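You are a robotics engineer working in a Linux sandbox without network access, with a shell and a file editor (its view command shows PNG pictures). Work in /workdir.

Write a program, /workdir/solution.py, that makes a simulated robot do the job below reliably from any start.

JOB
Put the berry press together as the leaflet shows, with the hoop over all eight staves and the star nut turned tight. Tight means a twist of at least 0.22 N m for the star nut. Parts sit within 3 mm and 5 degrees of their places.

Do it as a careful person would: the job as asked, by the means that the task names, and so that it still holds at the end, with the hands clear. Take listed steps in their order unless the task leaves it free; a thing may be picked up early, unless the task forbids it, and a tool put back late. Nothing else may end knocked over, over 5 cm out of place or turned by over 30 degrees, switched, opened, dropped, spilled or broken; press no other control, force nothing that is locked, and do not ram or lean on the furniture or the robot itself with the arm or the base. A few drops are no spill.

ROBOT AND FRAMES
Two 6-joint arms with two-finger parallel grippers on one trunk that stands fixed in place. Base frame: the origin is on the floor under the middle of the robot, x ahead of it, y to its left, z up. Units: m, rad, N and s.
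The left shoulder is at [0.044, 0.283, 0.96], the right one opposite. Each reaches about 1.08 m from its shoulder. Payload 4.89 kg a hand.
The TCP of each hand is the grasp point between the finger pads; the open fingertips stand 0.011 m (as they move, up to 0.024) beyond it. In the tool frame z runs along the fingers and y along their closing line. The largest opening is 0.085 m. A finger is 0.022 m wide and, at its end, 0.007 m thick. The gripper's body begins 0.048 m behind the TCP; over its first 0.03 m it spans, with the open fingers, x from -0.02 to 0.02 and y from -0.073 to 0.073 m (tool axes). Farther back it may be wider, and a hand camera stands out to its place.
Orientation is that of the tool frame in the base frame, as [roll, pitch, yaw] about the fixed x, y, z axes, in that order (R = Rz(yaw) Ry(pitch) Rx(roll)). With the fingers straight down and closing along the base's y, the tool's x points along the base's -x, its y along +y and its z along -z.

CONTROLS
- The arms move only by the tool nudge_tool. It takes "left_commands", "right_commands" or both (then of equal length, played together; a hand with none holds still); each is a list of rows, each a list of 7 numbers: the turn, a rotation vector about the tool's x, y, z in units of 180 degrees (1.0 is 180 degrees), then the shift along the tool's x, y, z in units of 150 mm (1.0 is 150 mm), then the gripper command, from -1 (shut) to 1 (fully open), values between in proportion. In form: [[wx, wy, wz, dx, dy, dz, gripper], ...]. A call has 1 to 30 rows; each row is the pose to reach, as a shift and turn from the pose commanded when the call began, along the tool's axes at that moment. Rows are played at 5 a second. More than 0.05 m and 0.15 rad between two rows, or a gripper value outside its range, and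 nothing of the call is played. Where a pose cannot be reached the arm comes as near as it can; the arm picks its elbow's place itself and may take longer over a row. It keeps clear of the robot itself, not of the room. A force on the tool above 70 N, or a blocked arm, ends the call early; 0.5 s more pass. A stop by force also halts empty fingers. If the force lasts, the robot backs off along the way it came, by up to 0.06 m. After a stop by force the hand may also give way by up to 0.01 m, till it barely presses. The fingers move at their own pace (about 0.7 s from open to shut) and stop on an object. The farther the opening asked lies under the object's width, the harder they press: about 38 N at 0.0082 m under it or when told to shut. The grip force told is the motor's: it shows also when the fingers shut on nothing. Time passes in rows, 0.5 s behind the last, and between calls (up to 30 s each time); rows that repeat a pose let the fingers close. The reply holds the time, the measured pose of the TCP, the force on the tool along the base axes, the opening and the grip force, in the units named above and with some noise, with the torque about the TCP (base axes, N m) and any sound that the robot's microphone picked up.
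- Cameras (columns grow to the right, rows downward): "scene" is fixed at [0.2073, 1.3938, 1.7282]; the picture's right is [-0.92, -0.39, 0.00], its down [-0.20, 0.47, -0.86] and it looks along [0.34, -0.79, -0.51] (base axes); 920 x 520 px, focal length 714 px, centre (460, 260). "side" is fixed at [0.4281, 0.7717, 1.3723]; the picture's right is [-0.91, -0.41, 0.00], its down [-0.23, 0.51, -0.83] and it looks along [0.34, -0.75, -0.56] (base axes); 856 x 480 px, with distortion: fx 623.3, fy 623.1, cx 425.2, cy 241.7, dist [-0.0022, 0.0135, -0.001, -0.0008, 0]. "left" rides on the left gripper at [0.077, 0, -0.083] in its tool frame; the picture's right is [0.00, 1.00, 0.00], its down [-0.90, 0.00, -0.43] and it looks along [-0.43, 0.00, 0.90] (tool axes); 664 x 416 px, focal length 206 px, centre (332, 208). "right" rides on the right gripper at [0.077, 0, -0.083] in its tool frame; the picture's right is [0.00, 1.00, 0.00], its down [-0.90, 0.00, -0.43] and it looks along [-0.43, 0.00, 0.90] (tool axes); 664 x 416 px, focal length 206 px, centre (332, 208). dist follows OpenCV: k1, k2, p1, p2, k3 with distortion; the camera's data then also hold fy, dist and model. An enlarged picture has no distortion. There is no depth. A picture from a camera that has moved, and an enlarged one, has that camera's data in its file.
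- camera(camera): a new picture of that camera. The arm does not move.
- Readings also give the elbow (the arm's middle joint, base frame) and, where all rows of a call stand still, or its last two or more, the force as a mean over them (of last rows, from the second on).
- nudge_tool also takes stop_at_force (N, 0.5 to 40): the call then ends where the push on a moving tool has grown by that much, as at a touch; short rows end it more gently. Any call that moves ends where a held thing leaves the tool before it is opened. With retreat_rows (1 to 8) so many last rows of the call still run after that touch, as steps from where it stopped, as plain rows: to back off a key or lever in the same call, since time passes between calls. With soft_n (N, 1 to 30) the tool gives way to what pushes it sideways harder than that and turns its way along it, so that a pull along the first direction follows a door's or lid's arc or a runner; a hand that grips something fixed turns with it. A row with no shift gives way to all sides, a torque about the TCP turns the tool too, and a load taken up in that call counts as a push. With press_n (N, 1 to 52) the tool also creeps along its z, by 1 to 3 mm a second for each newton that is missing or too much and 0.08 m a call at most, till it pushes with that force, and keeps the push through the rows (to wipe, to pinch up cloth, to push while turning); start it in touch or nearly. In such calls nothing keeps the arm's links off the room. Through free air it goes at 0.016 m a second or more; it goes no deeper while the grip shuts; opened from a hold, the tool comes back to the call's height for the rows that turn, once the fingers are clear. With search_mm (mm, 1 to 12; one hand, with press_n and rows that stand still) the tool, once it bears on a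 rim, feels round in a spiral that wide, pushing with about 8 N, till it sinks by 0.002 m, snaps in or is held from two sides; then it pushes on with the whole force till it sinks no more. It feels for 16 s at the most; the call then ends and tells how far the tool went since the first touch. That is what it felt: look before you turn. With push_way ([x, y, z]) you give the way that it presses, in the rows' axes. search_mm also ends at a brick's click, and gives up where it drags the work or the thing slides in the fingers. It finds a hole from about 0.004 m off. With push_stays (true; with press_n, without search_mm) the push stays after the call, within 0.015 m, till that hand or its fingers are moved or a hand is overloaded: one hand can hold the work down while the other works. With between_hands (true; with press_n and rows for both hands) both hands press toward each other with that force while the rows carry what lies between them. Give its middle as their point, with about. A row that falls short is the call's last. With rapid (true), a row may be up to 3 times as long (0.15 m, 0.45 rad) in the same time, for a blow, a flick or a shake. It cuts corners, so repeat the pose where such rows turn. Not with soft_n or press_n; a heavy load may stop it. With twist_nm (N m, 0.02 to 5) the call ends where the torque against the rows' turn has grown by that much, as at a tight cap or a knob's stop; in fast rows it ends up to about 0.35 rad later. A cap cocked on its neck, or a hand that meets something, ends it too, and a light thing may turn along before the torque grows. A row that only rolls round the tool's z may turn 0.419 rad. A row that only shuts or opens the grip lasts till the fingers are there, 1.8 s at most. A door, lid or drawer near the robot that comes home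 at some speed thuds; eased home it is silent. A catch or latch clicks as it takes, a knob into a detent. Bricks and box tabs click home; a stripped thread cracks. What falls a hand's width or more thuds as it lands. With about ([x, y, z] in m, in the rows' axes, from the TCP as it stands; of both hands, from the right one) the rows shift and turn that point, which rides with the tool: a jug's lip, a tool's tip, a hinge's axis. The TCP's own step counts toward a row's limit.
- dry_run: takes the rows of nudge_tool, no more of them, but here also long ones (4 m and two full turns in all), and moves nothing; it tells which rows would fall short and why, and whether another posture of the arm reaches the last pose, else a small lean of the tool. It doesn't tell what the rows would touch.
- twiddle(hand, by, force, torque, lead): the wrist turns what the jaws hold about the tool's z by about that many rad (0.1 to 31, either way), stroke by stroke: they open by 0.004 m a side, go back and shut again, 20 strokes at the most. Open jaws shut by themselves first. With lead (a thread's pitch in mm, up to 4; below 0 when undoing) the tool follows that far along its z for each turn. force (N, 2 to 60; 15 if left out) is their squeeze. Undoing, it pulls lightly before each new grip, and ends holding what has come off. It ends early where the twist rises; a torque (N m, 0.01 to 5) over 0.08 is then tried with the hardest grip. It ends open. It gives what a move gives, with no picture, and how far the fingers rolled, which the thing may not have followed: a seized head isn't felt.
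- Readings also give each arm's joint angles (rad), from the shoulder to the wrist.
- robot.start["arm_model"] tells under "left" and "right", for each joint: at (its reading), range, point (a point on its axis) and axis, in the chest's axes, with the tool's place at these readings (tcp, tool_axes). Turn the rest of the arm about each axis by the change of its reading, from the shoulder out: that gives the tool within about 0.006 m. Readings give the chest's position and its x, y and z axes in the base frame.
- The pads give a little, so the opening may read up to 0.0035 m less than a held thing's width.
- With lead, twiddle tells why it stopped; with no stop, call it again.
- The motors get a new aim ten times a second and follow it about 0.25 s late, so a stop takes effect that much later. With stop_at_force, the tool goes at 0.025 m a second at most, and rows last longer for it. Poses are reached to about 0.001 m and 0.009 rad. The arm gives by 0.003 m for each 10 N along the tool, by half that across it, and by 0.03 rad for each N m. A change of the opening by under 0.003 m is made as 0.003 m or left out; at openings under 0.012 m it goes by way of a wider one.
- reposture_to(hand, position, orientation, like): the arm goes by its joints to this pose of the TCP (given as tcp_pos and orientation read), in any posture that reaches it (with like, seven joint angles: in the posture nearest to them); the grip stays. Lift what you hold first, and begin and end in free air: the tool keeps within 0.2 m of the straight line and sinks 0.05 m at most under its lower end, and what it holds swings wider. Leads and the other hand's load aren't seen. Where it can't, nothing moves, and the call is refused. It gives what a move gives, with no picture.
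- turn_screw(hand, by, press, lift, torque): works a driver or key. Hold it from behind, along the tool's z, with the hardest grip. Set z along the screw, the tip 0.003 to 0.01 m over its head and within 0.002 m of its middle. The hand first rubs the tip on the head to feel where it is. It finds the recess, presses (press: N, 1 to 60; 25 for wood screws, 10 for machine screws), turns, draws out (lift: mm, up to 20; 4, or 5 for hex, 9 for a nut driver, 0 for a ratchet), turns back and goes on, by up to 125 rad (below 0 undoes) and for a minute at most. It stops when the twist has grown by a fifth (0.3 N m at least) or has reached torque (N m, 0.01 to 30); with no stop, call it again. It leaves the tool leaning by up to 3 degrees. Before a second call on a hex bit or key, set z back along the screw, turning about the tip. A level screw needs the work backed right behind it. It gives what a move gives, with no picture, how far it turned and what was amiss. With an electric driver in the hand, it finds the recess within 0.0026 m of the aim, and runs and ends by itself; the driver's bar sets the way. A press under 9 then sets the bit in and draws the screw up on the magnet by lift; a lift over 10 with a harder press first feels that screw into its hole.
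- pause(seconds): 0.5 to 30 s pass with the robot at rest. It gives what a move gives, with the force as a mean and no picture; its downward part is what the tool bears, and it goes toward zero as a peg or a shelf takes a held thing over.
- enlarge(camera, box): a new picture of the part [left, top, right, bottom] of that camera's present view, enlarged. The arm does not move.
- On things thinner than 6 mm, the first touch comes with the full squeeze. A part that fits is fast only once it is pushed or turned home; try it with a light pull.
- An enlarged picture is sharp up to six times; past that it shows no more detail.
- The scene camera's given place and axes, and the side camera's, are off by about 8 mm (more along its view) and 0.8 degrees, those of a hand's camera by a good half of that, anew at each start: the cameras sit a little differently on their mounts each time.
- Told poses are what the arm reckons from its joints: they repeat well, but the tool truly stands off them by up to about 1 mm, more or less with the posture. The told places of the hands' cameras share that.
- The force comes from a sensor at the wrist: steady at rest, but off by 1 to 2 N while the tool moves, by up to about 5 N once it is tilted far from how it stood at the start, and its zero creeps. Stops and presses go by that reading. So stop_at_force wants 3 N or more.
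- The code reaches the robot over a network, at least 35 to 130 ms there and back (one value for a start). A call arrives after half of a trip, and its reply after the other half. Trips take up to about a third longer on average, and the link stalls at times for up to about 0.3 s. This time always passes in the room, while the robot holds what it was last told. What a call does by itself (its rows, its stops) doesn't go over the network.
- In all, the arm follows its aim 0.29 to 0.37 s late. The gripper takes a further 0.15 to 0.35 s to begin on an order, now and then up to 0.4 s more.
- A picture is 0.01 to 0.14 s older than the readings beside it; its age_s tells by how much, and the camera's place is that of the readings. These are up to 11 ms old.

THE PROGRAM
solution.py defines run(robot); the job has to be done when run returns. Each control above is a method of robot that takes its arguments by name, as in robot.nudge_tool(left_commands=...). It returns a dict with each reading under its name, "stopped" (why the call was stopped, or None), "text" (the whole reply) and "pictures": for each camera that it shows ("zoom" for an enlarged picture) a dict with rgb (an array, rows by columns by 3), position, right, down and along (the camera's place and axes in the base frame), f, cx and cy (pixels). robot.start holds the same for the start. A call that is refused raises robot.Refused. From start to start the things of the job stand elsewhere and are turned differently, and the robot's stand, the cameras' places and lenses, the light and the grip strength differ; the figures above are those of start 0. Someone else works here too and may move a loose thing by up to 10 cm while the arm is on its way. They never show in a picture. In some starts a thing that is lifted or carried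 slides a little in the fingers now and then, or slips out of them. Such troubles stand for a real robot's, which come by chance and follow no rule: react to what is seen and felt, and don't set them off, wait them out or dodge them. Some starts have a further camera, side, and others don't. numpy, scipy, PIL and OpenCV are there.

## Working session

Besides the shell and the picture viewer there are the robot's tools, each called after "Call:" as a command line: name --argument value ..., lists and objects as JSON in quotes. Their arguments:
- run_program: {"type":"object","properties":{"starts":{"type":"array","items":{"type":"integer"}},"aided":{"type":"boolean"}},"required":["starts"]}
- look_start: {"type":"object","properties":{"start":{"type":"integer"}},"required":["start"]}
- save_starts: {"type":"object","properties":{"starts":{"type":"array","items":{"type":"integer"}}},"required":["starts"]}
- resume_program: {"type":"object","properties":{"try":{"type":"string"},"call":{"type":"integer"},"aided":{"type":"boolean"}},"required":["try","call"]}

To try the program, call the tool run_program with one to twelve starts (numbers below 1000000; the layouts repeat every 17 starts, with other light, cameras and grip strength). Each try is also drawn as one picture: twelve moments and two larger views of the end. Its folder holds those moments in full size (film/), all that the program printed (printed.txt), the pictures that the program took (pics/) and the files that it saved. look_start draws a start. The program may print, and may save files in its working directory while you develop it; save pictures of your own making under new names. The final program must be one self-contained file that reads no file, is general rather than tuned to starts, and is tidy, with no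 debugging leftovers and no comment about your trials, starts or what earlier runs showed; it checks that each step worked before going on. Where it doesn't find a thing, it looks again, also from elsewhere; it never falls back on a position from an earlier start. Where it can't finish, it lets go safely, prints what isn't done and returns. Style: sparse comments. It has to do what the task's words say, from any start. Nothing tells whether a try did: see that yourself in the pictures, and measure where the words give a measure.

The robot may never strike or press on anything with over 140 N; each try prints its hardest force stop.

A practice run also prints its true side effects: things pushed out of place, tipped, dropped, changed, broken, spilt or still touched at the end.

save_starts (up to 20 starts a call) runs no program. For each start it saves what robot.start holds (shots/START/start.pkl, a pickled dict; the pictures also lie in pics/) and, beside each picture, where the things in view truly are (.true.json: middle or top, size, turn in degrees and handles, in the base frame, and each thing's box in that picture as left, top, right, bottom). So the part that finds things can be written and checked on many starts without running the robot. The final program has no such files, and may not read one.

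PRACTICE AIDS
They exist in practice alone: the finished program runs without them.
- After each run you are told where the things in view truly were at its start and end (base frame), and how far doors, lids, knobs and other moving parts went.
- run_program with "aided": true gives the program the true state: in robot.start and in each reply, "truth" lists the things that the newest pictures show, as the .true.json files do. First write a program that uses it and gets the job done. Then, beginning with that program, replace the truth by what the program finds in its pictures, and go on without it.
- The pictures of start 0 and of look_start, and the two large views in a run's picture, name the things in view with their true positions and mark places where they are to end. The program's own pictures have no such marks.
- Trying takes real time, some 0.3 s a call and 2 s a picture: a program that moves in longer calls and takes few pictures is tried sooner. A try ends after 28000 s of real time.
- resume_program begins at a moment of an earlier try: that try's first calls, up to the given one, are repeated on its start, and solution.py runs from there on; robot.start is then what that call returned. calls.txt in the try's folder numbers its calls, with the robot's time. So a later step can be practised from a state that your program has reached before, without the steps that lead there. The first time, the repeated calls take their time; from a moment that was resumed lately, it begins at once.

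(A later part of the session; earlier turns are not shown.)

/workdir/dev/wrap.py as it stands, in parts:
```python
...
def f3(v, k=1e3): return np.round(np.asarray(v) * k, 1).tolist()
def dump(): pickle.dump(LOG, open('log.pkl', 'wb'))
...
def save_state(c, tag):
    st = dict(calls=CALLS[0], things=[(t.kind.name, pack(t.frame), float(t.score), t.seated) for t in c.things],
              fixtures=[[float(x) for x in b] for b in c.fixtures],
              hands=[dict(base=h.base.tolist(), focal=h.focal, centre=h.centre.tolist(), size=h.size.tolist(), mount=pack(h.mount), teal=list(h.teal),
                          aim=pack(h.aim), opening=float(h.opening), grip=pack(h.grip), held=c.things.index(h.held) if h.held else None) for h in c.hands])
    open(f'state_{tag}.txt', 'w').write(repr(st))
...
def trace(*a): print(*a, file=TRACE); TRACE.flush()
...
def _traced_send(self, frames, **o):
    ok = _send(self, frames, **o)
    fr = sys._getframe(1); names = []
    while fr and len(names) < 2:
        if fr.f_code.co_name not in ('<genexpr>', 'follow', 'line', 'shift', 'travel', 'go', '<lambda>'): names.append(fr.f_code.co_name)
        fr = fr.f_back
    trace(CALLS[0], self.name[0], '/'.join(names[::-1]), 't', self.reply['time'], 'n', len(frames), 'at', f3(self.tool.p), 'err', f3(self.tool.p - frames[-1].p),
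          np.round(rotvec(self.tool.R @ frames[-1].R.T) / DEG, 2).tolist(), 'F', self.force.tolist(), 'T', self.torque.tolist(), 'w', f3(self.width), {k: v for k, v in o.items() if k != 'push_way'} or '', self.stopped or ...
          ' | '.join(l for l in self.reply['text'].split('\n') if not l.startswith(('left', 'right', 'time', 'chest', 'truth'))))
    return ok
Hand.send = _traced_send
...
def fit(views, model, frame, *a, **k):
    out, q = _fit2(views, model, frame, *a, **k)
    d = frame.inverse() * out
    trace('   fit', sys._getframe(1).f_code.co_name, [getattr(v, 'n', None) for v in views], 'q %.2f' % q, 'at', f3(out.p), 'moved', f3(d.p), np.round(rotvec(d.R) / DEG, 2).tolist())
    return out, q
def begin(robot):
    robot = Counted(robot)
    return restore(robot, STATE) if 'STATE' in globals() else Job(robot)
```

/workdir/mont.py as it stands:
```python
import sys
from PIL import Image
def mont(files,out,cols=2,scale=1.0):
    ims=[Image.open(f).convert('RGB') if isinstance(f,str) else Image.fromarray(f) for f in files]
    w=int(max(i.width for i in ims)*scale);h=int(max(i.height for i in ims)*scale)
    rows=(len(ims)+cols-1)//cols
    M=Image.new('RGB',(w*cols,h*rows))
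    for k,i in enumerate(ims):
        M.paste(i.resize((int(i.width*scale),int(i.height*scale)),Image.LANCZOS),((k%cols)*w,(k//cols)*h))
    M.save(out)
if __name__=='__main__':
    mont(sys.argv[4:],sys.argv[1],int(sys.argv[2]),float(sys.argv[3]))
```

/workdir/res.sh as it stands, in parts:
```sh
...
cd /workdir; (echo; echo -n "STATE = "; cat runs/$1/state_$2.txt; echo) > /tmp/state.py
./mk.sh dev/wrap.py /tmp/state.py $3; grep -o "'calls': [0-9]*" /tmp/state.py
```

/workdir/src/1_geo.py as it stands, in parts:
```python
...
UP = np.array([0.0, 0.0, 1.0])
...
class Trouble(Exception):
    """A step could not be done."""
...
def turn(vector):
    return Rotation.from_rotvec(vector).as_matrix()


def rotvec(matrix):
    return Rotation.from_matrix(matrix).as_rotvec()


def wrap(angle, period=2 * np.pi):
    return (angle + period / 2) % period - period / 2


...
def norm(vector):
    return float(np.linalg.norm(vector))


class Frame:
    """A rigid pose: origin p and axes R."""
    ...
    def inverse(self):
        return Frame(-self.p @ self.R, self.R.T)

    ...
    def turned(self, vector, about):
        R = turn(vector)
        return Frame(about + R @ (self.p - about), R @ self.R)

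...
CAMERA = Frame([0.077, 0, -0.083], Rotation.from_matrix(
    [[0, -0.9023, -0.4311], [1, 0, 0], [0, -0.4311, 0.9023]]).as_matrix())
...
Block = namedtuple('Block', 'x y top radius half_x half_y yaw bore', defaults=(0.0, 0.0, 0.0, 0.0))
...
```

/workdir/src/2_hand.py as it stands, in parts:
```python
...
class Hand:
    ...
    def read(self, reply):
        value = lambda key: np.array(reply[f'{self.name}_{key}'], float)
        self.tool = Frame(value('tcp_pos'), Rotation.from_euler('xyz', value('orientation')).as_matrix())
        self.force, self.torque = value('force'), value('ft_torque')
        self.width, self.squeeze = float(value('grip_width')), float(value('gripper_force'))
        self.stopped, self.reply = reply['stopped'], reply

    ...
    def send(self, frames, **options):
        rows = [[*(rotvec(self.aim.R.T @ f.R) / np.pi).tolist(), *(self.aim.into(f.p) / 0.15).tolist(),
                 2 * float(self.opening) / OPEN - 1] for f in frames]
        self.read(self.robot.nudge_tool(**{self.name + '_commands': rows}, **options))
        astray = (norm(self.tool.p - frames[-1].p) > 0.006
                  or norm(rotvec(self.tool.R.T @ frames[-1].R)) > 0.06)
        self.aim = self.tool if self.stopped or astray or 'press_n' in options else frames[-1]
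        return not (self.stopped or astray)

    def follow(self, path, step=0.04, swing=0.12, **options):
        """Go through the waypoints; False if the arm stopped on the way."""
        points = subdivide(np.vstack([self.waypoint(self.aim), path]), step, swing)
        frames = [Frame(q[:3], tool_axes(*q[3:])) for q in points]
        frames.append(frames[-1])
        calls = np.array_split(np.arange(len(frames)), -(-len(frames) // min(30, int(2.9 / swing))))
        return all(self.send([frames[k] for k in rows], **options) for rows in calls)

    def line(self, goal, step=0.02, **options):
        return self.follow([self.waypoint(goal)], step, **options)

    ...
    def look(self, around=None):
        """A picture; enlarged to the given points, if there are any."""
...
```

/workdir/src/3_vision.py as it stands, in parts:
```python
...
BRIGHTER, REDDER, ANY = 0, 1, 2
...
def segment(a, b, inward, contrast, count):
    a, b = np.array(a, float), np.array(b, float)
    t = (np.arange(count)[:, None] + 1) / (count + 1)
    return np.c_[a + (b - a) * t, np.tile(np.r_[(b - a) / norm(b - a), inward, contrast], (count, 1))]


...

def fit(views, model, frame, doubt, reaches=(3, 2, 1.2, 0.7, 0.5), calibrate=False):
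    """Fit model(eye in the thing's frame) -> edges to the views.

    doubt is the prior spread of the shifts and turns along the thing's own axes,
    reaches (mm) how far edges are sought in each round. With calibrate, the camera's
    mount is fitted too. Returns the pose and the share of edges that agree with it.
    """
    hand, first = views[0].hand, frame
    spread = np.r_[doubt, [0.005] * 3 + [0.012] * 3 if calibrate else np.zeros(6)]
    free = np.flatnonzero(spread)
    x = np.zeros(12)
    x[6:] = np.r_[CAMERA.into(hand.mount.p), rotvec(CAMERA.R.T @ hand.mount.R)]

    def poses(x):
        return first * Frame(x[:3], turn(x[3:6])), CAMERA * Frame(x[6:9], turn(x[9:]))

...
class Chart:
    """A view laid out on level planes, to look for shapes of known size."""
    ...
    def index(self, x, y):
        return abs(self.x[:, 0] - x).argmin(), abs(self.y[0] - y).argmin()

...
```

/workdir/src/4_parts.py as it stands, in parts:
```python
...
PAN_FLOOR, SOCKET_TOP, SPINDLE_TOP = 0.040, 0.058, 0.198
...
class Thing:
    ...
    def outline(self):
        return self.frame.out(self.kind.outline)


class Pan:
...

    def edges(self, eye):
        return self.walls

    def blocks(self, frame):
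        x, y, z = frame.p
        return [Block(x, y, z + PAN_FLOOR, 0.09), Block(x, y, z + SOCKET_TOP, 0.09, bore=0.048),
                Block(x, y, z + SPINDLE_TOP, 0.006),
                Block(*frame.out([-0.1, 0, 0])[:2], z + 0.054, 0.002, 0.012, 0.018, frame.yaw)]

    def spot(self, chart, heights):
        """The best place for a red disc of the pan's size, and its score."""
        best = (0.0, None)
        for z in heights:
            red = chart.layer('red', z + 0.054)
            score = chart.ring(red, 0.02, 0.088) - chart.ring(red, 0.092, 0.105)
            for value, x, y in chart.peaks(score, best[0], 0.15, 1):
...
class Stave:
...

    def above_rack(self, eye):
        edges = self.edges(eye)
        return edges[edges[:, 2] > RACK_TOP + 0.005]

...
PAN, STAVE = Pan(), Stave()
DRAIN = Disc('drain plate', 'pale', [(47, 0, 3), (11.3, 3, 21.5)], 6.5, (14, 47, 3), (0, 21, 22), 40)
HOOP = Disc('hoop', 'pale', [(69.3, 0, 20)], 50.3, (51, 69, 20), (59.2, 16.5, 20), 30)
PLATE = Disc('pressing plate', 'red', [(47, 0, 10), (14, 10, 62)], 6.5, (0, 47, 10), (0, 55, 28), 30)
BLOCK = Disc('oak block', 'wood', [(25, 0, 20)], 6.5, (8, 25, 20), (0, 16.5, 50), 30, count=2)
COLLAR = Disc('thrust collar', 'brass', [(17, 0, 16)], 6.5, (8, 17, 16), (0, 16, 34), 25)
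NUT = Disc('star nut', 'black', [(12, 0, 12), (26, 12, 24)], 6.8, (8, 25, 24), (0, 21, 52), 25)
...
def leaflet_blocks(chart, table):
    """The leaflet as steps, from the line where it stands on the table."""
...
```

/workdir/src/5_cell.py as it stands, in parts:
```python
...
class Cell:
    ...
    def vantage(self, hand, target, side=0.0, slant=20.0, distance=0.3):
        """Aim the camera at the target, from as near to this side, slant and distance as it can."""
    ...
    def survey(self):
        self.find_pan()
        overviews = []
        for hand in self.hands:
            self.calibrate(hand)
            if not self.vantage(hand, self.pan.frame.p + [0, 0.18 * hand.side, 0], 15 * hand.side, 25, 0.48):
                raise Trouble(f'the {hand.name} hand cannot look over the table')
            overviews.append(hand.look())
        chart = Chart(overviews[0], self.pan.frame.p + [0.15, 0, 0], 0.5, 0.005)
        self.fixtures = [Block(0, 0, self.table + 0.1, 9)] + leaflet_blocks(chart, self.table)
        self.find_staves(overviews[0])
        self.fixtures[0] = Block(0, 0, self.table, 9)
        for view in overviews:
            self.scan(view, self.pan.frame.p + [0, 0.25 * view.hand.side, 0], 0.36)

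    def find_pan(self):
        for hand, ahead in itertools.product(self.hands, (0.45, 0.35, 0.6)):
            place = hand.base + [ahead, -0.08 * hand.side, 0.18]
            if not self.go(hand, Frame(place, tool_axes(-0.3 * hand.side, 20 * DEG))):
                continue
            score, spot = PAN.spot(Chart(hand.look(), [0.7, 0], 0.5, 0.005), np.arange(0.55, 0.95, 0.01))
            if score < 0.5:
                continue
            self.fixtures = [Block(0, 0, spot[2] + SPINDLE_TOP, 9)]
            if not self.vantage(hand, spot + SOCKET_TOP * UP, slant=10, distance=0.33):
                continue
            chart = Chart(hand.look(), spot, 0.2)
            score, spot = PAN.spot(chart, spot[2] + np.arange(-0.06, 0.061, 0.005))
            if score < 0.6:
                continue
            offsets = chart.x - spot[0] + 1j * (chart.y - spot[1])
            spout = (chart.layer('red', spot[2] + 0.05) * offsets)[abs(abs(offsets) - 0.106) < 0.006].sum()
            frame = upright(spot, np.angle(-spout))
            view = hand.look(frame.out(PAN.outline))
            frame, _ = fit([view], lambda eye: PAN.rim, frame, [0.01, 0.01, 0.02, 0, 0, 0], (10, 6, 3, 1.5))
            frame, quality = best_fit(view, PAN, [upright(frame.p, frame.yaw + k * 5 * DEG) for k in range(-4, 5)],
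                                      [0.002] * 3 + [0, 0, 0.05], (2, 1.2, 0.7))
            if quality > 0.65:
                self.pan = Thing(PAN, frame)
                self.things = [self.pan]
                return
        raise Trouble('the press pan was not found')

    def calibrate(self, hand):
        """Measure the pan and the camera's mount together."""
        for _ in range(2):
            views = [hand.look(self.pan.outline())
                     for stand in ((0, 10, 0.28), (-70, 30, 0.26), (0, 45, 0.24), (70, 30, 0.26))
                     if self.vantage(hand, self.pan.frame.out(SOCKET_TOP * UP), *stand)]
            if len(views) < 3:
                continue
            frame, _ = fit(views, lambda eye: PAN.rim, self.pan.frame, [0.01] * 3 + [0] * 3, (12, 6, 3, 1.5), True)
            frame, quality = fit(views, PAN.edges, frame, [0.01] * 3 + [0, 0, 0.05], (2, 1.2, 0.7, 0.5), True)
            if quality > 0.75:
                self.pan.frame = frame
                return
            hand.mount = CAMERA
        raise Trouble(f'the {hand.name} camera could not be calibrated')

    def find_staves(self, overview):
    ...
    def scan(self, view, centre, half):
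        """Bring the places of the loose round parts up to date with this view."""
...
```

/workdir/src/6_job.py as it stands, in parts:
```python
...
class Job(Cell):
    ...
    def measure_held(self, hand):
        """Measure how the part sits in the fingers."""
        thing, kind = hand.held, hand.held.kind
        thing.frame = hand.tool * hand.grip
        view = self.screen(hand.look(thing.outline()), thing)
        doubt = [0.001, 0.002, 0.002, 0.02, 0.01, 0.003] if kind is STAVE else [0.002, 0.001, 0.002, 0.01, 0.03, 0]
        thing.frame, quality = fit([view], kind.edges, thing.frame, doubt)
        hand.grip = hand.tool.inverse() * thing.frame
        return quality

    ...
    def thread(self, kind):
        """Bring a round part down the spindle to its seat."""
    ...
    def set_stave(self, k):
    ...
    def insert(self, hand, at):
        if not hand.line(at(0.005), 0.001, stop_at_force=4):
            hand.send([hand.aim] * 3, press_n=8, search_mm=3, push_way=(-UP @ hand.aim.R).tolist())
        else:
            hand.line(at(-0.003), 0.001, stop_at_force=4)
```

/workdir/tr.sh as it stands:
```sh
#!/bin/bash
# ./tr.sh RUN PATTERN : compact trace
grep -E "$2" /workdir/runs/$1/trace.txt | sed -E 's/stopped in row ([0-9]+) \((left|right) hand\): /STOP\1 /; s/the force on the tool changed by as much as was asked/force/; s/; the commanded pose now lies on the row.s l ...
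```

View /tmp/m.png

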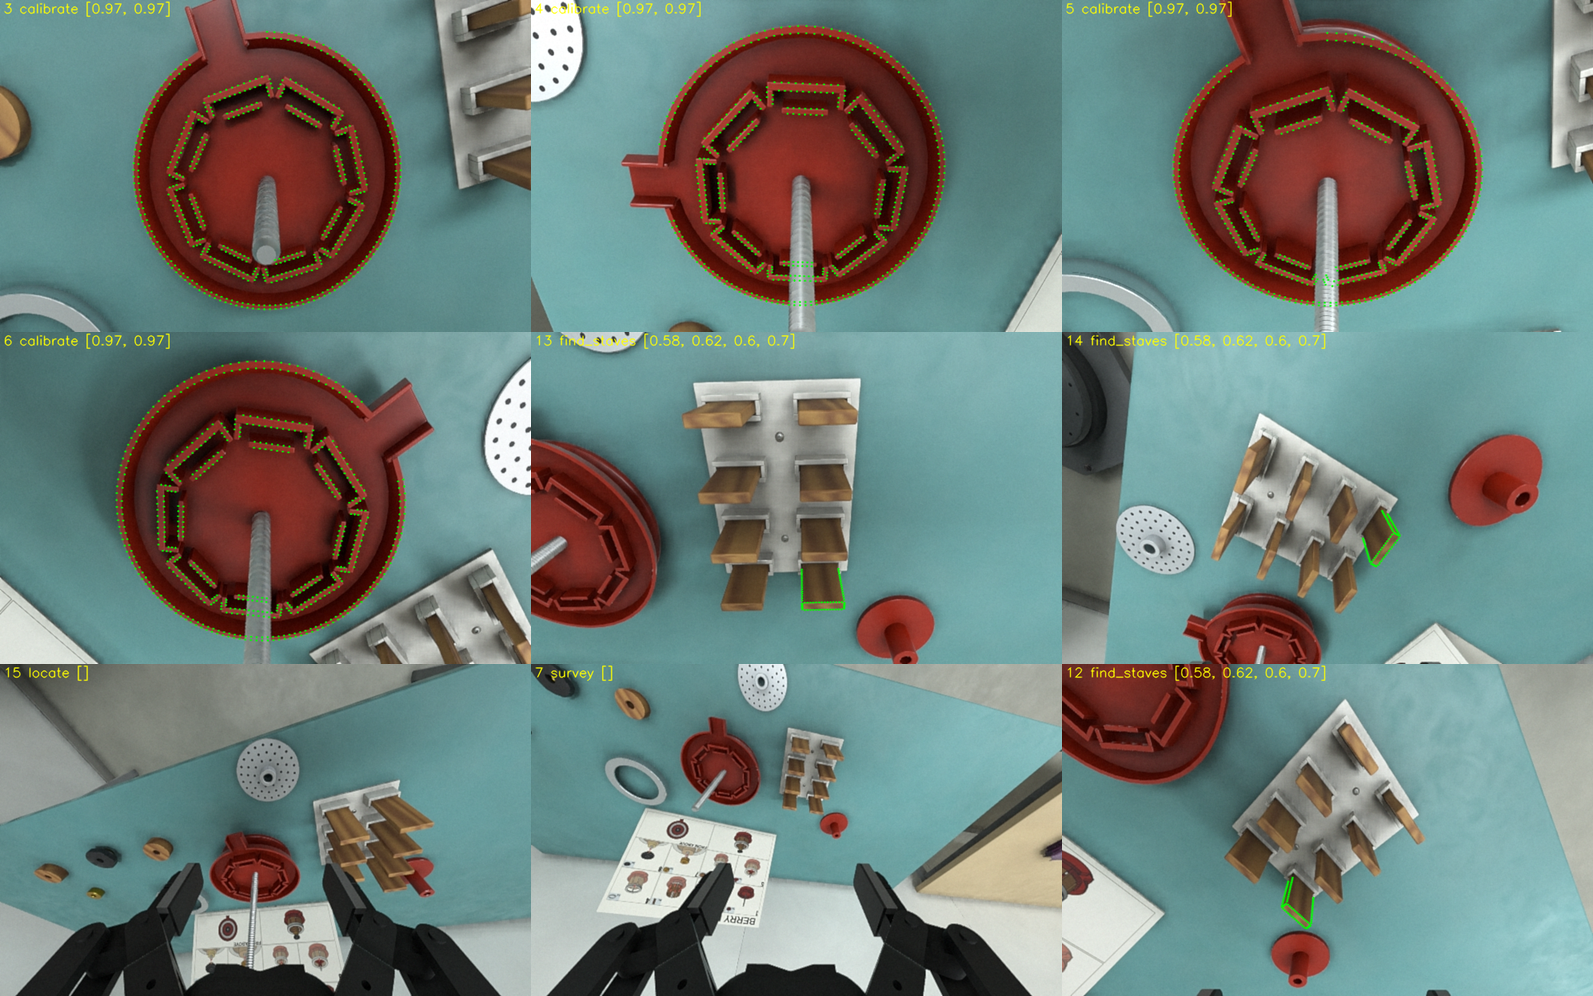

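```bash
cd /workdir; python3 - <<'E'
s=open('src/2_hand.py').read()
old=s[s.index("        astray = (norm"):s.index("    def follow")]
s=s.replace(old,"""        miss = frames[-1].inverse() * self.tool
        error = max(norm(miss.p), 0.1 * norm(rotvec(miss.R)))
        # Rows count from the commanded pose, which stops and presses change: let the readings correct it.
        trust = 1.0 if self.stopped or error > 0.0013 else 0.3 if norm(frames[-1].p - self.aim.p) > 0.03 else 0.0
        self.aim = frames[-1] * Frame(trust * miss.p, turn(trust * rotvec(miss.R)))
        return not self.stopped and error < 0.008

""")
open('src/2_hand.py','w').write(s)

s=open('src/3_vision.py').read()
s=s.replace("0.5), calibrate=False):","0.5), calibrate=False, pivot=np.zeros(3)):")
s=s.replace("""        return first * Frame(x[:3], turn(x[3:6])), CAMERA""","""        return first * Frame(x[:3]).turned(x[3:6], pivot + x[:3]), CAMERA""")
s=s.replace("""along the thing's own axes,
    reaches""","""along the thing's own axes (about pivot),
    reaches""")
open('src/3_vision.py','w').write(s)

s=open('src/4_parts.py').read()
old=s[s.index("    def edges(self, eye):\n        half, middle"):s.index("    def above_rack")]
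s=s.replace(old,"""    def edges(self, eye):
        middle, rounding, edges = self.half[2] * UP, 0.001, []
        for k, count in enumerate((7, 14, 24)):
            along = np.eye(3)[k]
            for signs in itertools.product((-1, 1), repeat=2):
                out = np.insert(signs, k, 0)
                facing = (out * (eye - middle) > self.half).sum()
                if facing:
                    core = middle + out * (self.half - rounding)
                    normal = out if facing == 2 else np.cross(along, eye - core)
                    point = core + rounding * np.sign(normal @ out) * normal / norm(normal)
                    edges.append(segment(point - along * self.half, point + along * self.half, -out, ANY, count))
        return np.vstack(edges)

""")
open('src/4_parts.py','w').write(s)

s=open('src/5_cell.py').read()
old=s[s.index("        overviews = []\n"):s.index("    def find_pan")]
s=s.replace(old,"""        overviews = []
        for hand in self.hands:
            if not self.vantage(hand, self.pan.frame.p + [-0.08, 0.17 * hand.side, 0], 10 * hand.side, 25, 0.48):
                raise Trouble(f'the {hand.name} hand cannot look over the table')
            overviews.append(hand.look())
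            if len(overviews) == 1:
                chart = Chart(overviews[0], self.pan.frame.p + [0.15, 0, 0], 0.5, 0.005)
                self.fixtures = [Block(0, 0, self.table + 0.1, 9)] + leaflet_blocks(chart, self.table)
            self.calibrate(hand)
            if len(overviews) == 1:
                self.find_staves(overviews[0])
        self.fixtures[0] = Block(0, 0, self.table, 9)
        for view in overviews:
            self.scan(view, self.pan.frame.p + [0, 0.25 * view.hand.side, 0], 0.36)

""")
old=s[s.index("            views = [hand.look(self.pan.outline())"):s.index("            if len(views) < 3")]
s=s.replace(old,"""            views = [hand.look(self.pan.outline()) for aside, *stand in stands
                     if self.vantage(hand, self.pan.frame.p + [0, aside, SOCKET_TOP], *stand)]
""")
s=s.replace("""        for _ in range(2):
            views""","""        stands = ((0, -70, 40, 0.22), (0.11, 0, 10, 0.25), (0, 0, 50, 0.2), (-0.11, 0, 10, 0.25), (0, 70, 40, 0.22))
        for _ in range(2):
            views""")
open('src/5_cell.py','w').write(s)

s=open('src/6_job.py').read()
s=s.replace("""        doubt = [0.001, 0.002, 0.002, 0.02, 0.01, 0.003] if kind is STAVE else [0.002, 0.001, 0.002, 0.01, 0.03, 0]
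        thing.frame, quality = fit([view], kind.edges, thing.frame, doubt)
""","""        doubt = [0.001, 0.001, 0.002, 0.01, 0.01, 0.003] if kind is STAVE else [0.002, 0.001, 0.002, 0.01, 0.03, 0]
        thing.frame, quality = fit([view], kind.edges, thing.frame, doubt, pivot=kind.level * UP)
""")
s=s.replace("hand.line(at(0.005), 0.001, stop_at_force=4)","hand.line(at(0.005), 0.001, stop_at_force=9)")
open('src/6_job.py','w').write(s)
s=open('dev/wrap.py').read()
s=s.replace("""' | '.join(l for l in self.reply['text'].split('\\n') if not l.startswith(('left', 'right', 'time', 'chest', 'truth'))))""","""' | '.join(l for l in self.reply['text'].split('\\n') if not l.startswith(('left', 'right', 'time', 'chest', 'truth', 'stopped'))))""")
s=s.replace("    trace('   fit'","    if not sys._getframe(1).f_code.co_name.startswith('<'): trace('   fit'")
open('dev/wrap.py','w').write(s)
E
cat > dev/t_a.py <<'E'
def run(robot):
    c = begin(robot)
    try:
        c.survey(); save_state(c, 'survey')
        print([(t.kind.name[:9], f3(t.frame.p[:2]), round(t.score, 2)) for t in c.things])
        c.thread(DRAIN); save_state(c, 'drain')
        for k in (7, 0, 1, 6, 2, 5, 3, 4):
            c.set_stave(k); save_state(c, f's{k}')
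        for n, kind in enumerate((HOOP, PLATE, BLOCK, BLOCK, COLLAR, NUT)):
            c.thread(kind); save_state(c, f'd{n}')
    except Exception:
        traceback.print_exc(file=sys.stdout)
    dump()
E
./mk.sh dev/wrap.py dev/t_a.py
```

```text
(no output)
```

Call:
run_program --starts '[0]'

```text
start 0: the program ran to its end; ended at 488 s after 253 calls; force stops 0; side effects: none; picture: runs/010_start0/film.png
truly, at the start (base frame, m): oak stave middle [0.667, 0.29, 0.79], turned -90.0 degrees; oak stave middle [0.713, 0.29, 0.79], turned -90.0 degrees; oak stave middle [0.759, 0.29, 0.79], turned -90.0 degrees; oak stave middle [0.805, 0.29, 0.79], turned -90.0 degrees; oak stave middle [0.667, 0.22, 0.79], turned -90.0 degrees; oak stave middle [0.713, 0.22, 0.79], turned -90.0 degrees; oak stave middle [0.759, 0.22, 0.79], turned -90.0 degrees; oak stave middle [0.805, 0.22, 0.79], turned -90.0 degrees; drain plate middle [0.584, 0.129, 0.751], turned 10.0 degrees; basket hoop middle [0.857, -0.194, 0.75], turned -98.0 degrees; pressing plate middle [0.903, 0.385, 0.771], turned -136.0 degrees; oak block middle [0.669, -0.128, 0.75], turned 21.0 degrees; oak block middle [0.665, -0.426, 0.75], turned 178.0 degrees; thrust collar middle [0.764, -0.408, 0.748], turned 79.0 degrees; star nut middle [0.652, -0.251, 0.752], turned -138.0 degrees; press pan middle [0.755, 0.05, 0.839], turned -90.0 degrees
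truly, at the end (base frame, m): oak stave middle [0.822, 0.05, 0.825], turned -90.0 degrees; oak stave middle [0.805, 0.01, 0.825], turned 45.0 degrees; oak stave middle [0.805, 0.09, 0.825], turned -45.0 degrees; oak stave middle [0.766, -0.006, 0.825], turned 0.0 degrees; oak stave middle [0.766, 0.106, 0.825], turned 0.0 degrees; oak stave middle [0.727, 0.011, 0.825], turned -45.0 degrees; oak stave middle [0.726, 0.09, 0.825], turned 45.0 degrees; oak stave middle [0.71, 0.05, 0.825], turned -90.0 degrees; drain plate middle [0.766, 0.05, 0.791], turned 4.0 degrees; basket hoop middle [0.765, 0.049, 0.864], turned -77.0 degrees; pressing plate middle [0.767, 0.05, 0.833], turned -167.0 degrees; oak block middle [0.766, 0.051, 0.874], turned 56.0 degrees; oak block middle [0.766, 0.05, 0.894], turned -152.0 degrees; thrust collar middle [0.764, -0.408, 0.748], turned 79.0 degrees; star nut middle [0.652, -0.251, 0.752], turned -138.0 degrees
[('press pan', [766.1, 49.8], 1.0), ('oak stave', [666.6, 220.4], 0.79), ('oak stave', [712.4, 290.2], 0.72), ('oak stave', [712.6, 220.4], 0.77), ('oak stave', [666.6, 289.9], 0.77), ('oak stave', [758.7, 220.2], 0.79), ('oak stave', [758.3, 290.0], 0.76), ('oak stave', [804.6, 220.3], 0.8), ('oak stave', [804.3, 290.1], 0.74), ('pressing ', [899.1, 384.8], 0.81), ('drain pla', [586.1, 127.8], 0.77), ('hoop', [854.7, -192.9], 0.89), ('oak block', [666.1, -128.2], 0.94), ('oak block', [661.3, -419.8], 0.79), ('thrust co', [759.1, -403.2], 0.8), ('star nut', [650.7, -249.5], 0.94)]
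Traceback (most recent call last):
  File "solution.py", line 1176, in run
    c.thread(kind); save_state(c, f'd{n}')
    ~~~~~~~~^^^^^^
  File "solution.py", line 1029, in thread
    plan = self.plan([self.locate(kind)], seats, rise)
  File "solution.py", line 963, in plan
    raise Trouble(f'no hand can bring the {kind.name} to its place')
<run_path>.Trouble: no hand can bring the thrust collar to its place
```

```bash
cd /workdir; ./tr.sh 010_start0 "insert|fit (measure|pick|locate|calib)|thread t.*STOP" 230 | awk '!(/measure_pan/ && (n++%2==0))'
```

```text
 fit calibrate [4,5,6,7,8] q 0.94 at [765.7,50.2,739.4] moved [4.0,0.0,-2.7] [0.0,0.0,0.0]
 fit calibrate [4,5,6,7,8] q 0.95 at [765.7,50.3,739.3] moved [-0.0,0.1,-0.0] [0.0,0.0,0.32]
 fit calibrate [13,14,15,16,17] q 0.96 at [766.1,49.7,739.6] moved [0.5,-0.6,0.2] [0.0,0.0,0.0]
 fit calibrate [13,14,15,16,17] q 0.92 at [766.1,49.8,739.1] moved [-0.1,0.1,-0.5] [0.0,0.0,-0.07]
 fit locate [19] q 0.87 at [583.9,129.4,739.2] moved [-1.5,0.2,0.2] [0.0,0.0,0.0]
 fit pick [20] q 0.85 at [584.2,129.4,739.8] moved [0.3,0.2,0.6] [0.0,0.0,0.0]
 fit measure_held [21] q 0.94 at [767.0,49.3,948.6] moved [1.4,-0.2,-0.2] [0.18,-0.41,-0.0]
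 fit measure_pan [22] q 0.94 at [765.8,50.1,739.5] moved [0.0,-0.0,0.0] [0.0,0.0,0.11]
 fit pick [23] q 0.99 at [712.5,290.9,744.3] moved [-0.1,-0.7,0.0] [0.0,0.0,0.36]
 fit measure_held [24] q 0.94 at [813.2,3.8,812.1] moved [0.3,0.9,0.6] [0.23,-0.08,0.0]
 fit measure_pan [25] q 0.92 at [765.7,50.1,739.6] moved [0.1,0.1,-0.1] [0.0,0.0,-0.06]
70 l set_stave/insert t 134.8 n 18 at [799.8,5.4,878.9] err [-0.2,-0.2,0.2] [0.2,0.01,-0.0] F [0.4,0.5,-0.3] T [-0.04,0.03,0.01] w 8.1 {'saf': 9} 
71 l set_stave/insert t 137.5 n 10 at [799.8,5.1,874.0] err [-0.2,-0.5,3.3] [0.32,-0.04,0.03] F [0.3,0.0,0.9] T [0.03,0.03,0.04] w 8.1 {'saf': 4} STOP10 force NOT OK 
 fit pick [26] q 1.00 at [666.6,290.9,744.0] moved [-0.0,-0.9,-0.2] [0.0,0.0,-0.05]
 fit measure_held [27] q 0.92 at [830.9,49.2,811.6] moved [0.2,1.0,0.8] [0.19,0.1,0.0]
 fit measure_pan [28] q 0.91 at [765.9,50.3,739.5] moved [-0.1,-0.0,-0.0] [0.0,0.0,0.04]
85 l set_stave/insert t 165.2 n 18 at [821.7,57.5,876.8] err [-0.4,-0.4,-0.2] [0.13,-0.13,0.07] F [-0.9,-0.5,1.3] T [0.16,-0.09,0.11] w 8.1 {'saf': 9} 
86 l set_stave/insert t 167.7 n 10 at [821.8,57.8,872.1] err [-0.3,-0.1,3.1] [0.13,-0.18,0.1] F [-0.3,-0.1,1.8] T [0.02,-0.07,0.08] w 8.1 {'saf': 4} STOP9 force NOT OK 
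 fit pick [29] q 0.88 at [758.7,290.2,744.3] moved [-0.4,-0.2,0.1] [0.0,0.0,1.02]
 fit measure_held [30] q 0.92 at [812.0,96.1,811.1] moved [0.3,0.3,0.4] [-0.04,-0.02,0.0]
 fit measure_pan [31] q 0.88 at [765.7,50.1,739.4] moved [-0.0,-0.0,-0.0] [0.0,0.0,-0.1]
99 l set_stave/insert t 191.0 n 18 at [800.9,94.1,876.6] err [0.0,-0.2,-0.2] [-0.03,0.05,-0.12] F [-0.6,-0.5,0.5] T [0.1,-0.02,0.14] w 8.1 {'saf': 9} 
100 l set_stave/insert t 193.6 n 10 at [801.1,94.1,871.8] err [0.2,-0.2,3.0] [-0.03,0.05,-0.12] F [-0.6,-0.3,1.3] T [0.01,-0.09,0.13] w 8.1 {'saf': 4} STOP10 force NOT OK 
 fit pick [32] q 1.00 at [804.6,291.0,744.0] moved [-0.3,-0.8,-0.1] [0.0,0.0,-0.52]
 fit measure_held [33] q 1.00 at [766.0,-16.2,811.4] moved [0.1,1.2,0.3] [0.22,0.16,0.0]
 fit measure_pan [34] q 0.95 at [765.8,50.2,739.5] moved [0.0,0.1,-0.0] [0.0,0.0,0.09]
114 l set_stave/insert t 220.6 n 18 at [758.2,-5.8,877.7] err [0.3,-0.4,-0.3] [-0.02,-0.13,-0.26] F [-0.1,-0.1,0.2] T [0.03,0.05,0.07] w 8.1 {'saf': 9} 
115 l set_stave/insert t 223.2 n 10 at [758.1,-5.7,872.7] err [0.2,-0.3,2.7] [-0.02,-0.13,-0.26] F [-0.5,0.6,1.3] T [-0.05,-0.06,0.04] w 8.1 {'saf': 4} STOP10 force NOT OK 
 fit pick [35] q 0.97 at [666.6,219.3,744.2] moved [0.0,1.1,-0.1] [0.0,0.0,-0.36]
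 fit measure_held [36] q 0.97 at [766.3,116.2,810.8] moved [0.2,-0.3,0.0] [-0.17,0.1,0.0]
 fit measure_pan [37] q 0.91 at [766.0,50.5,739.0] moved [-0.0,-0.0,-0.0] [0.0,0.0,0.0]
128 l set_stave/insert t 249.8 n 18 at [759.1,105.9,877.8] err [0.3,-0.8,0.1] [0.38,-0.02,0.0] F [-0.5,0.0,0.6] T [0.01,0.02,0.05] w 8.1 {'saf': 9} 
129 l set_stave/insert t 252.6 n 10 at [759.3,106.5,872.5] err [0.5,-0.2,2.8] [0.13,0.09,0.04] F [-0.3,0.1,0.6] T [-0.03,-0.07,0.05] w 8.1 {'saf': 4} STOP10 force NOT OK 
 fit pick [38] q 0.97 at [712.6,219.4,744.2] moved [0.0,1.0,0.0] [0.0,0.0,-0.38]
 fit measure_held [39] q 1.00 at [718.6,3.6,810.6] moved [0.4,-0.1,-0.1] [-0.2,-0.08,0.0]
 fit measure_pan [40] q 0.87 at [765.2,50.2,739.2] moved [0.0,-0.0,0.0] [0.0,0.0,0.06]
142 l set_stave/insert t 276.7 n 18 at [721.2,16.0,877.5] err [0.6,0.0,-0.3] [-0.13,-0.27,-0.03] F [-1.0,-0.3,0.1] T [0.05,-0.11,0.13] w 8.1 {'saf': 9} 
143 l set_stave/insert t 279.5 n 10 at [721.2,16.0,872.6] err [0.6,0.0,2.8] [-0.13,-0.27,-0.03] F [-0.7,-0.2,1.1] T [0.0,-0.07,0.11] w 8.1 {'saf': 4} STOP10 force NOT OK 
 fit pick [41] q 0.91 at [758.6,220.9,744.1] moved [0.1,-0.7,0.1] [0.0,0.0,-1.02]
 fit measure_held [42] q 0.87 at [719.2,96.6,811.5] moved [0.2,0.8,0.2] [0.07,0.04,0.0]
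 fit measure_pan [43] q 0.90 at [765.4,50.4,739.0] moved [0.0,-0.0,0.1] [0.0,0.0,-0.12]
157 l set_stave/insert t 307.4 n 18 at [720.2,84.4,878.3] err [-0.1,-0.3,-0.0] [0.03,-0.01,0.28] F [-0.1,0.0,-0.1] T [0.02,0.01,0.04] w 8.1 {'saf': 9} 
158 l set_stave/insert t 309.9 n 10 at [720.7,84.1,873.3] err [0.4,-0.6,3.0] [0.03,-0.01,0.28] F [0.5,-0.3,1.4] T [0.02,0.09,0.07] w 8.1 {'saf': 4} STOP9 force NOT OK 
 fit pick [44] q 0.95 at [804.6,219.7,744.0] moved [-0.1,0.7,0.0] [0.0,0.0,-0.84]
 fit measure_held [45] q 0.98 at [698.8,50.3,811.3] moved [0.2,0.2,0.3] [-0.12,0.1,0.0]
 fit measure_pan [46] q 0.96 at [764.7,50.5,739.5] moved [0.0,0.0,-0.0] [0.0,0.0,0.09]
171 l set_stave/insert t 335.4 n 18 at [709.3,57.7,877.8] err [0.1,-0.7,-0.1] [0.1,-0.18,-0.04] F [0.0,-1.6,1.0] T [0.02,-0.12,0.08] w 8.1 {'saf': 9} 
172 l set_stave/insert t 337.9 n 10 at [709.2,57.9,872.3] err [0.0,-0.5,2.4] [-0.19,-0.28,-0.1] F [-0.7,-0.6,1.8] T [0.04,-0.11,0.12] w 8.1 {'saf': 4} STOP10 force NOT OK 
 fit locate [48] q 0.66 at [855.8,-194.2,739.0] moved [-0.3,-0.0,-0.4] [0.0,0.0,0.0]
 fit pick [49] q 0.80 at [857.1,-194.4,738.5] moved [1.4,-0.1,-0.5] [0.0,0.0,0.0]
 fit measure_held [50] q 0.93 at [764.3,50.8,950.6] moved [-0.6,0.2,-0.1] [0.59,0.01,-0.0]
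 fit measure_pan [51] q 0.88 at [765.9,49.6,739.7] moved [0.0,0.0,0.1] [0.0,0.0,-0.06]
 fit locate [53] q 0.95 at [902.9,385.3,739.2] moved [0.8,-0.5,-0.5] [0.0,0.0,0.0]
 fit pick [54] q 0.86 at [903.2,385.2,738.5] moved [0.3,-0.2,-0.7] [0.0,0.0,0.0]
 fit measure_held [55] q 0.85 at [766.4,48.4,949.5] moved [0.5,-0.1,-0.0] [0.23,0.42,0.0]
 fit measure_pan [56] q 0.97 at [766.0,50.4,740.1] moved [0.0,-0.0,0.2] [0.0,0.0,-0.04]
 fit locate [58] q 0.95 at [667.5,-128.6,739.7] moved [1.5,0.6,-0.3] [0.0,0.0,0.0]
 fit pick [59] q 0.91 at [668.1,-128.8,738.9] moved [0.5,-0.3,-0.8] [0.0,0.0,0.0]
 fit measure_held [60] q 0.75 at [769.4,52.7,949.7] moved [3.5,0.1,-0.9] [-0.31,-0.75,-0.0]
 fit measure_pan [61] q 1.00 at [766.0,50.0,739.9] moved [0.1,0.0,0.3] [0.0,0.0,-0.05]
 fit locate [63] q 0.97 at [664.6,-425.6,739.6] moved [2.0,-0.4,-0.3] [0.0,0.0,0.0]
 fit pick [64] q 0.86 at [664.8,-425.9,738.9] moved [0.3,-0.3,-0.7] [0.0,0.0,0.0]
 fit measure_held [65] q 0.74 at [767.2,50.6,949.1] moved [1.1,0.1,-0.4] [-0.04,-0.8,0.0]
 fit measure_pan [66] q 0.93 at [766.1,50.6,739.8] moved [0.1,0.0,0.2] [0.0,0.0,0.02]
 fit locate [68] q 0.91 at [763.1,-407.6,739.8] moved [1.8,0.2,-0.1] [0.0,0.0,0.0]
```

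```bash
cd /workdir; ./tr.sh 010_start0 "^[0-9]+ . run/thread|release/jaws|pick/jaws" 200 | tail -32 | grep -v "n 1[0-9] at.*w [0-9.]* *$"; python3 - <<'E'
import ast
st=ast.literal_eval(open('/workdir/runs/010_start0/state_d3.txt').read())
for n,f,s,se in st['things']:
    if n!='oak stave': print(n,[round(x*1e3,1) for x in f[0]],se)
E
python3 dev/off.py 010_start0 "[49,50,51,55,56,60,61,65,68]"
```

```text
159 l release/jaws t 312.1 n 5 at [720.2,85.2,873.5] err [-0.5,1.1,0.2] [-0.0,0.0,0.0] F [0.4,-0.3,0.5] T [0.03,0.09,0.08] w 15.5 
165 l pick/jaws t 324.7 n 5 at [805.1,227.3,837.7] err [0.5,0.8,-0.2] [-0.08,0.33,-0.34] F [-0.6,0.3,1.3] T [0.06,-0.06,0.11] w 8.1 
173 l release/jaws t 339.9 n 5 at [709.2,57.8,872.4] err [-0.0,-0.1,0.1] [0.0,0.0,-0.0] F [-1.0,-0.1,1.3] T [0.1,-0.12,0.13] w 15.5 
183 r pick/jaws t 359.6 n 5 at [850.2,-254.0,767.5] err [-0.1,-0.4,0.6] [-0.18,-0.19,-0.19] F [3.1,-1.5,2.2] T [0.06,0.45,0.11] w 18.9 
188 r run/thread t 366.6 n 2 at [780.5,-7.6,971.3] err [-0.0,0.4,0.1] [0.08,-0.04,0.01] F [3.2,-1.5,0.1] T [0.08,0.48,0.2] w 18.5 
189 r run/thread t 369.3 n 10 at [780.6,-8.2,955.3] err [0.1,-0.2,0.1] [0.08,-0.04,0.01] F [3.0,-1.3,0.1] T [0.05,0.44,0.18] w 18.5 {'saf': 5} 
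190 r run/thread t 373.0 n 15 at [780.7,-8.0,886.8] err [0.2,-0.0,-0.4] [0.08,-0.04,0.01] F [3.6,-1.3,0.3] T [0.05,0.54,0.21] w 18.5 {'saf': 8} 
191 r run/thread t 375.8 n 9 at [780.6,-8.1,881.7] err [0.1,-0.1,2.5] [0.12,-0.15,0.01] F [3.7,-1.2,1.2] T [0.07,0.47,0.19] w 18.5 {'saf': 4} STOP9 force NOT OK 
192 r release/jaws t 378.1 n 5 at [780.6,-8.1,881.7] err [0.0,0.0,0.0] [0.0,0.0,-0.0] F [3.7,-1.1,0.9] T [0.13,0.5,0.19] w 27.8 
202 l pick/jaws t 396.4 n 5 at [896.5,384.2,804.7] err [-0.2,0.2,-0.2] [-0.09,0.08,-0.16] F [-0.1,-0.6,0.2] T [0.05,-0.03,0.1] w 27.8 
207 l run/thread t 403.8 n 2 at [758.7,53.3,1007.4] err [-0.0,-0.1,-0.8] [0.33,0.3,0.3] F [-1.0,-0.3,-2.4] T [0.04,-0.08,0.11] w 27.8 
208 l run/thread t 406.5 n 10 at [758.9,53.3,991.9] err [0.2,-0.1,-0.3] [0.33,0.3,0.3] F [-0.5,-0.7,-2.5] T [0.09,-0.03,0.12] w 27.4 {'saf': 5} 
209 l run/thread t 410.0 n 13 at [758.9,53.0,926.4] err [0.2,-0.4,-1.1] [0.33,0.3,0.3] F [0.9,-2.1,-2.8] T [0.01,-0.06,0.08] w 27.4 {'saf': 8} 
210 l run/thread t 413.2 n 12 at [759.5,53.4,871.7] err [0.8,0.0,-1.0] [-0.14,0.17,0.12] F [-0.5,-0.1,-2.1] T [0.02,0.01,0.1] w 27.4 {'saf': 8} 
211 l run/thread t 415.6 n 9 at [759.3,53.3,866.8] err [0.6,-0.1,2.1] [0.08,-0.22,-0.36] F [-0.8,-0.3,-2.3] T [0.0,-0.03,0.09] w 27.4 {'saf': 4} STOP9 force NOT OK 
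212 l release/jaws t 417.7 n 5 at [759.2,53.3,866.8] err [-0.1,-0.0,0.0] [-0.0,0.0,0.0] F [-0.6,-0.2,0.2] T [0.02,-0.03,0.1] w 35.9 
222 r pick/jaws t 436.4 n 5 at [663.6,-129.8,764.3] err [0.7,-0.1,-0.2] [-0.08,0.02,-0.16] F [2.6,-1.0,1.0] T [0.14,0.35,0.13] w 48.8 
227 r run/thread t 443.2 n 2 at [759.8,45.3,968.7] err [0.4,-0.6,0.4] [0.23,0.03,0.01] F [3.4,-1.4,0.7] T [0.17,0.48,0.23] w 48.8 
228 r run/thread t 445.5 n 10 at [760.5,46.0,958.8] err [1.1,0.1,6.5] [0.35,-0.17,0.01] F [3.8,-0.6,0.9] T [0.18,0.39,0.2] w 48.8 {'saf': 5} STOP8 force NOT OK 
229 r run/thread t 446.7 n 14 at [760.7,46.5,958.0] err [1.3,0.6,63.2] [0.16,-0.54,0.04] F [7.3,0.6,0.3] T [0.33,0.39,0.27] w 48.8 {'saf': 8} STOP3 force NOT OK 
230 r run/thread t 448.0 n 19 at [760.9,46.6,957.9] err [0.5,0.3,18.7] [-0.01,0.16,0.01] F [6.3,0.2,0.2] T [0.26,0.36,0.21] w 48.8 {'saf': 4} STOP3 force NOT OK 
231 r release/jaws t 449.9 n 5 at [759.8,46.1,957.8] err [-1.1,-0.5,-0.1] [-0.2,0.35,-0.06] F [3.6,-1.8,1.0] T [0.21,0.5,0.24] w 58.8 
240 r pick/jaws t 463.8 n 5 at [659.5,-424.3,763.7] err [0.6,0.5,-0.3] [0.04,0.1,0.01] F [2.8,-0.2,1.5] T [0.06,0.41,0.02] w 49.6 
242 r run/thread t 470.6 n 21 at [760.8,48.3,974.2] err [-0.0,0.2,-0.5] [-0.14,-0.24,-0.18] F [3.5,-1.8,1.4] T [0.18,0.53,0.27] w 49.6 
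245 r run/thread t 472.1 n 2 at [761.1,48.0,967.0] err [0.9,-0.3,-0.1] [0.04,0.0,-0.26] F [3.9,-1.7,1.0] T [0.18,0.55,0.26] w 49.6 
246 r run/thread t 474.9 n 10 at [761.2,48.2,951.4] err [1.0,-0.1,0.3] [0.04,0.0,-0.26] F [3.9,-1.5,1.1] T [0.16,0.55,0.24] w 49.6 {'saf': 5} 
247 r run/thread t 477.4 n 9 at [760.5,47.9,913.2] err [0.3,-0.4,-0.4] [0.04,0.0,-0.26] F [3.6,-1.5,0.9] T [0.17,0.49,0.24] w 49.6 {'saf': 8} 
248 r run/thread t 479.7 n 9 at [760.7,48.1,907.8] err [0.5,-0.2,2.2] [0.04,0.0,-0.26] F [4.1,-1.6,2.6] T [0.16,0.54,0.25] w 49.6 {'saf': 4} STOP9 force NOT OK 
249 r release/jaws t 481.9 n 5 at [760.7,48.1,907.7] err [0.0,0.0,-0.1] [0.0,-0.0,-0.0] F [3.6,-1.7,2.2] T [0.15,0.57,0.26] w 58.5 
press pan [766.1, 50.6, 739.8] False
drain plate [766.3, 50.2, 779.6] True
hoop [766.1, 49.6, 852.3] True
pressing plate [766.8, 50.3, 800.6] True
oak block [767.6, 50.7, 931.5] True
oak block [766.6, 50.3, 882.6] True
thrust collar [758.3, -407.8, 739.9] False
star nut [651.9, -253.1, 739.9] False
```

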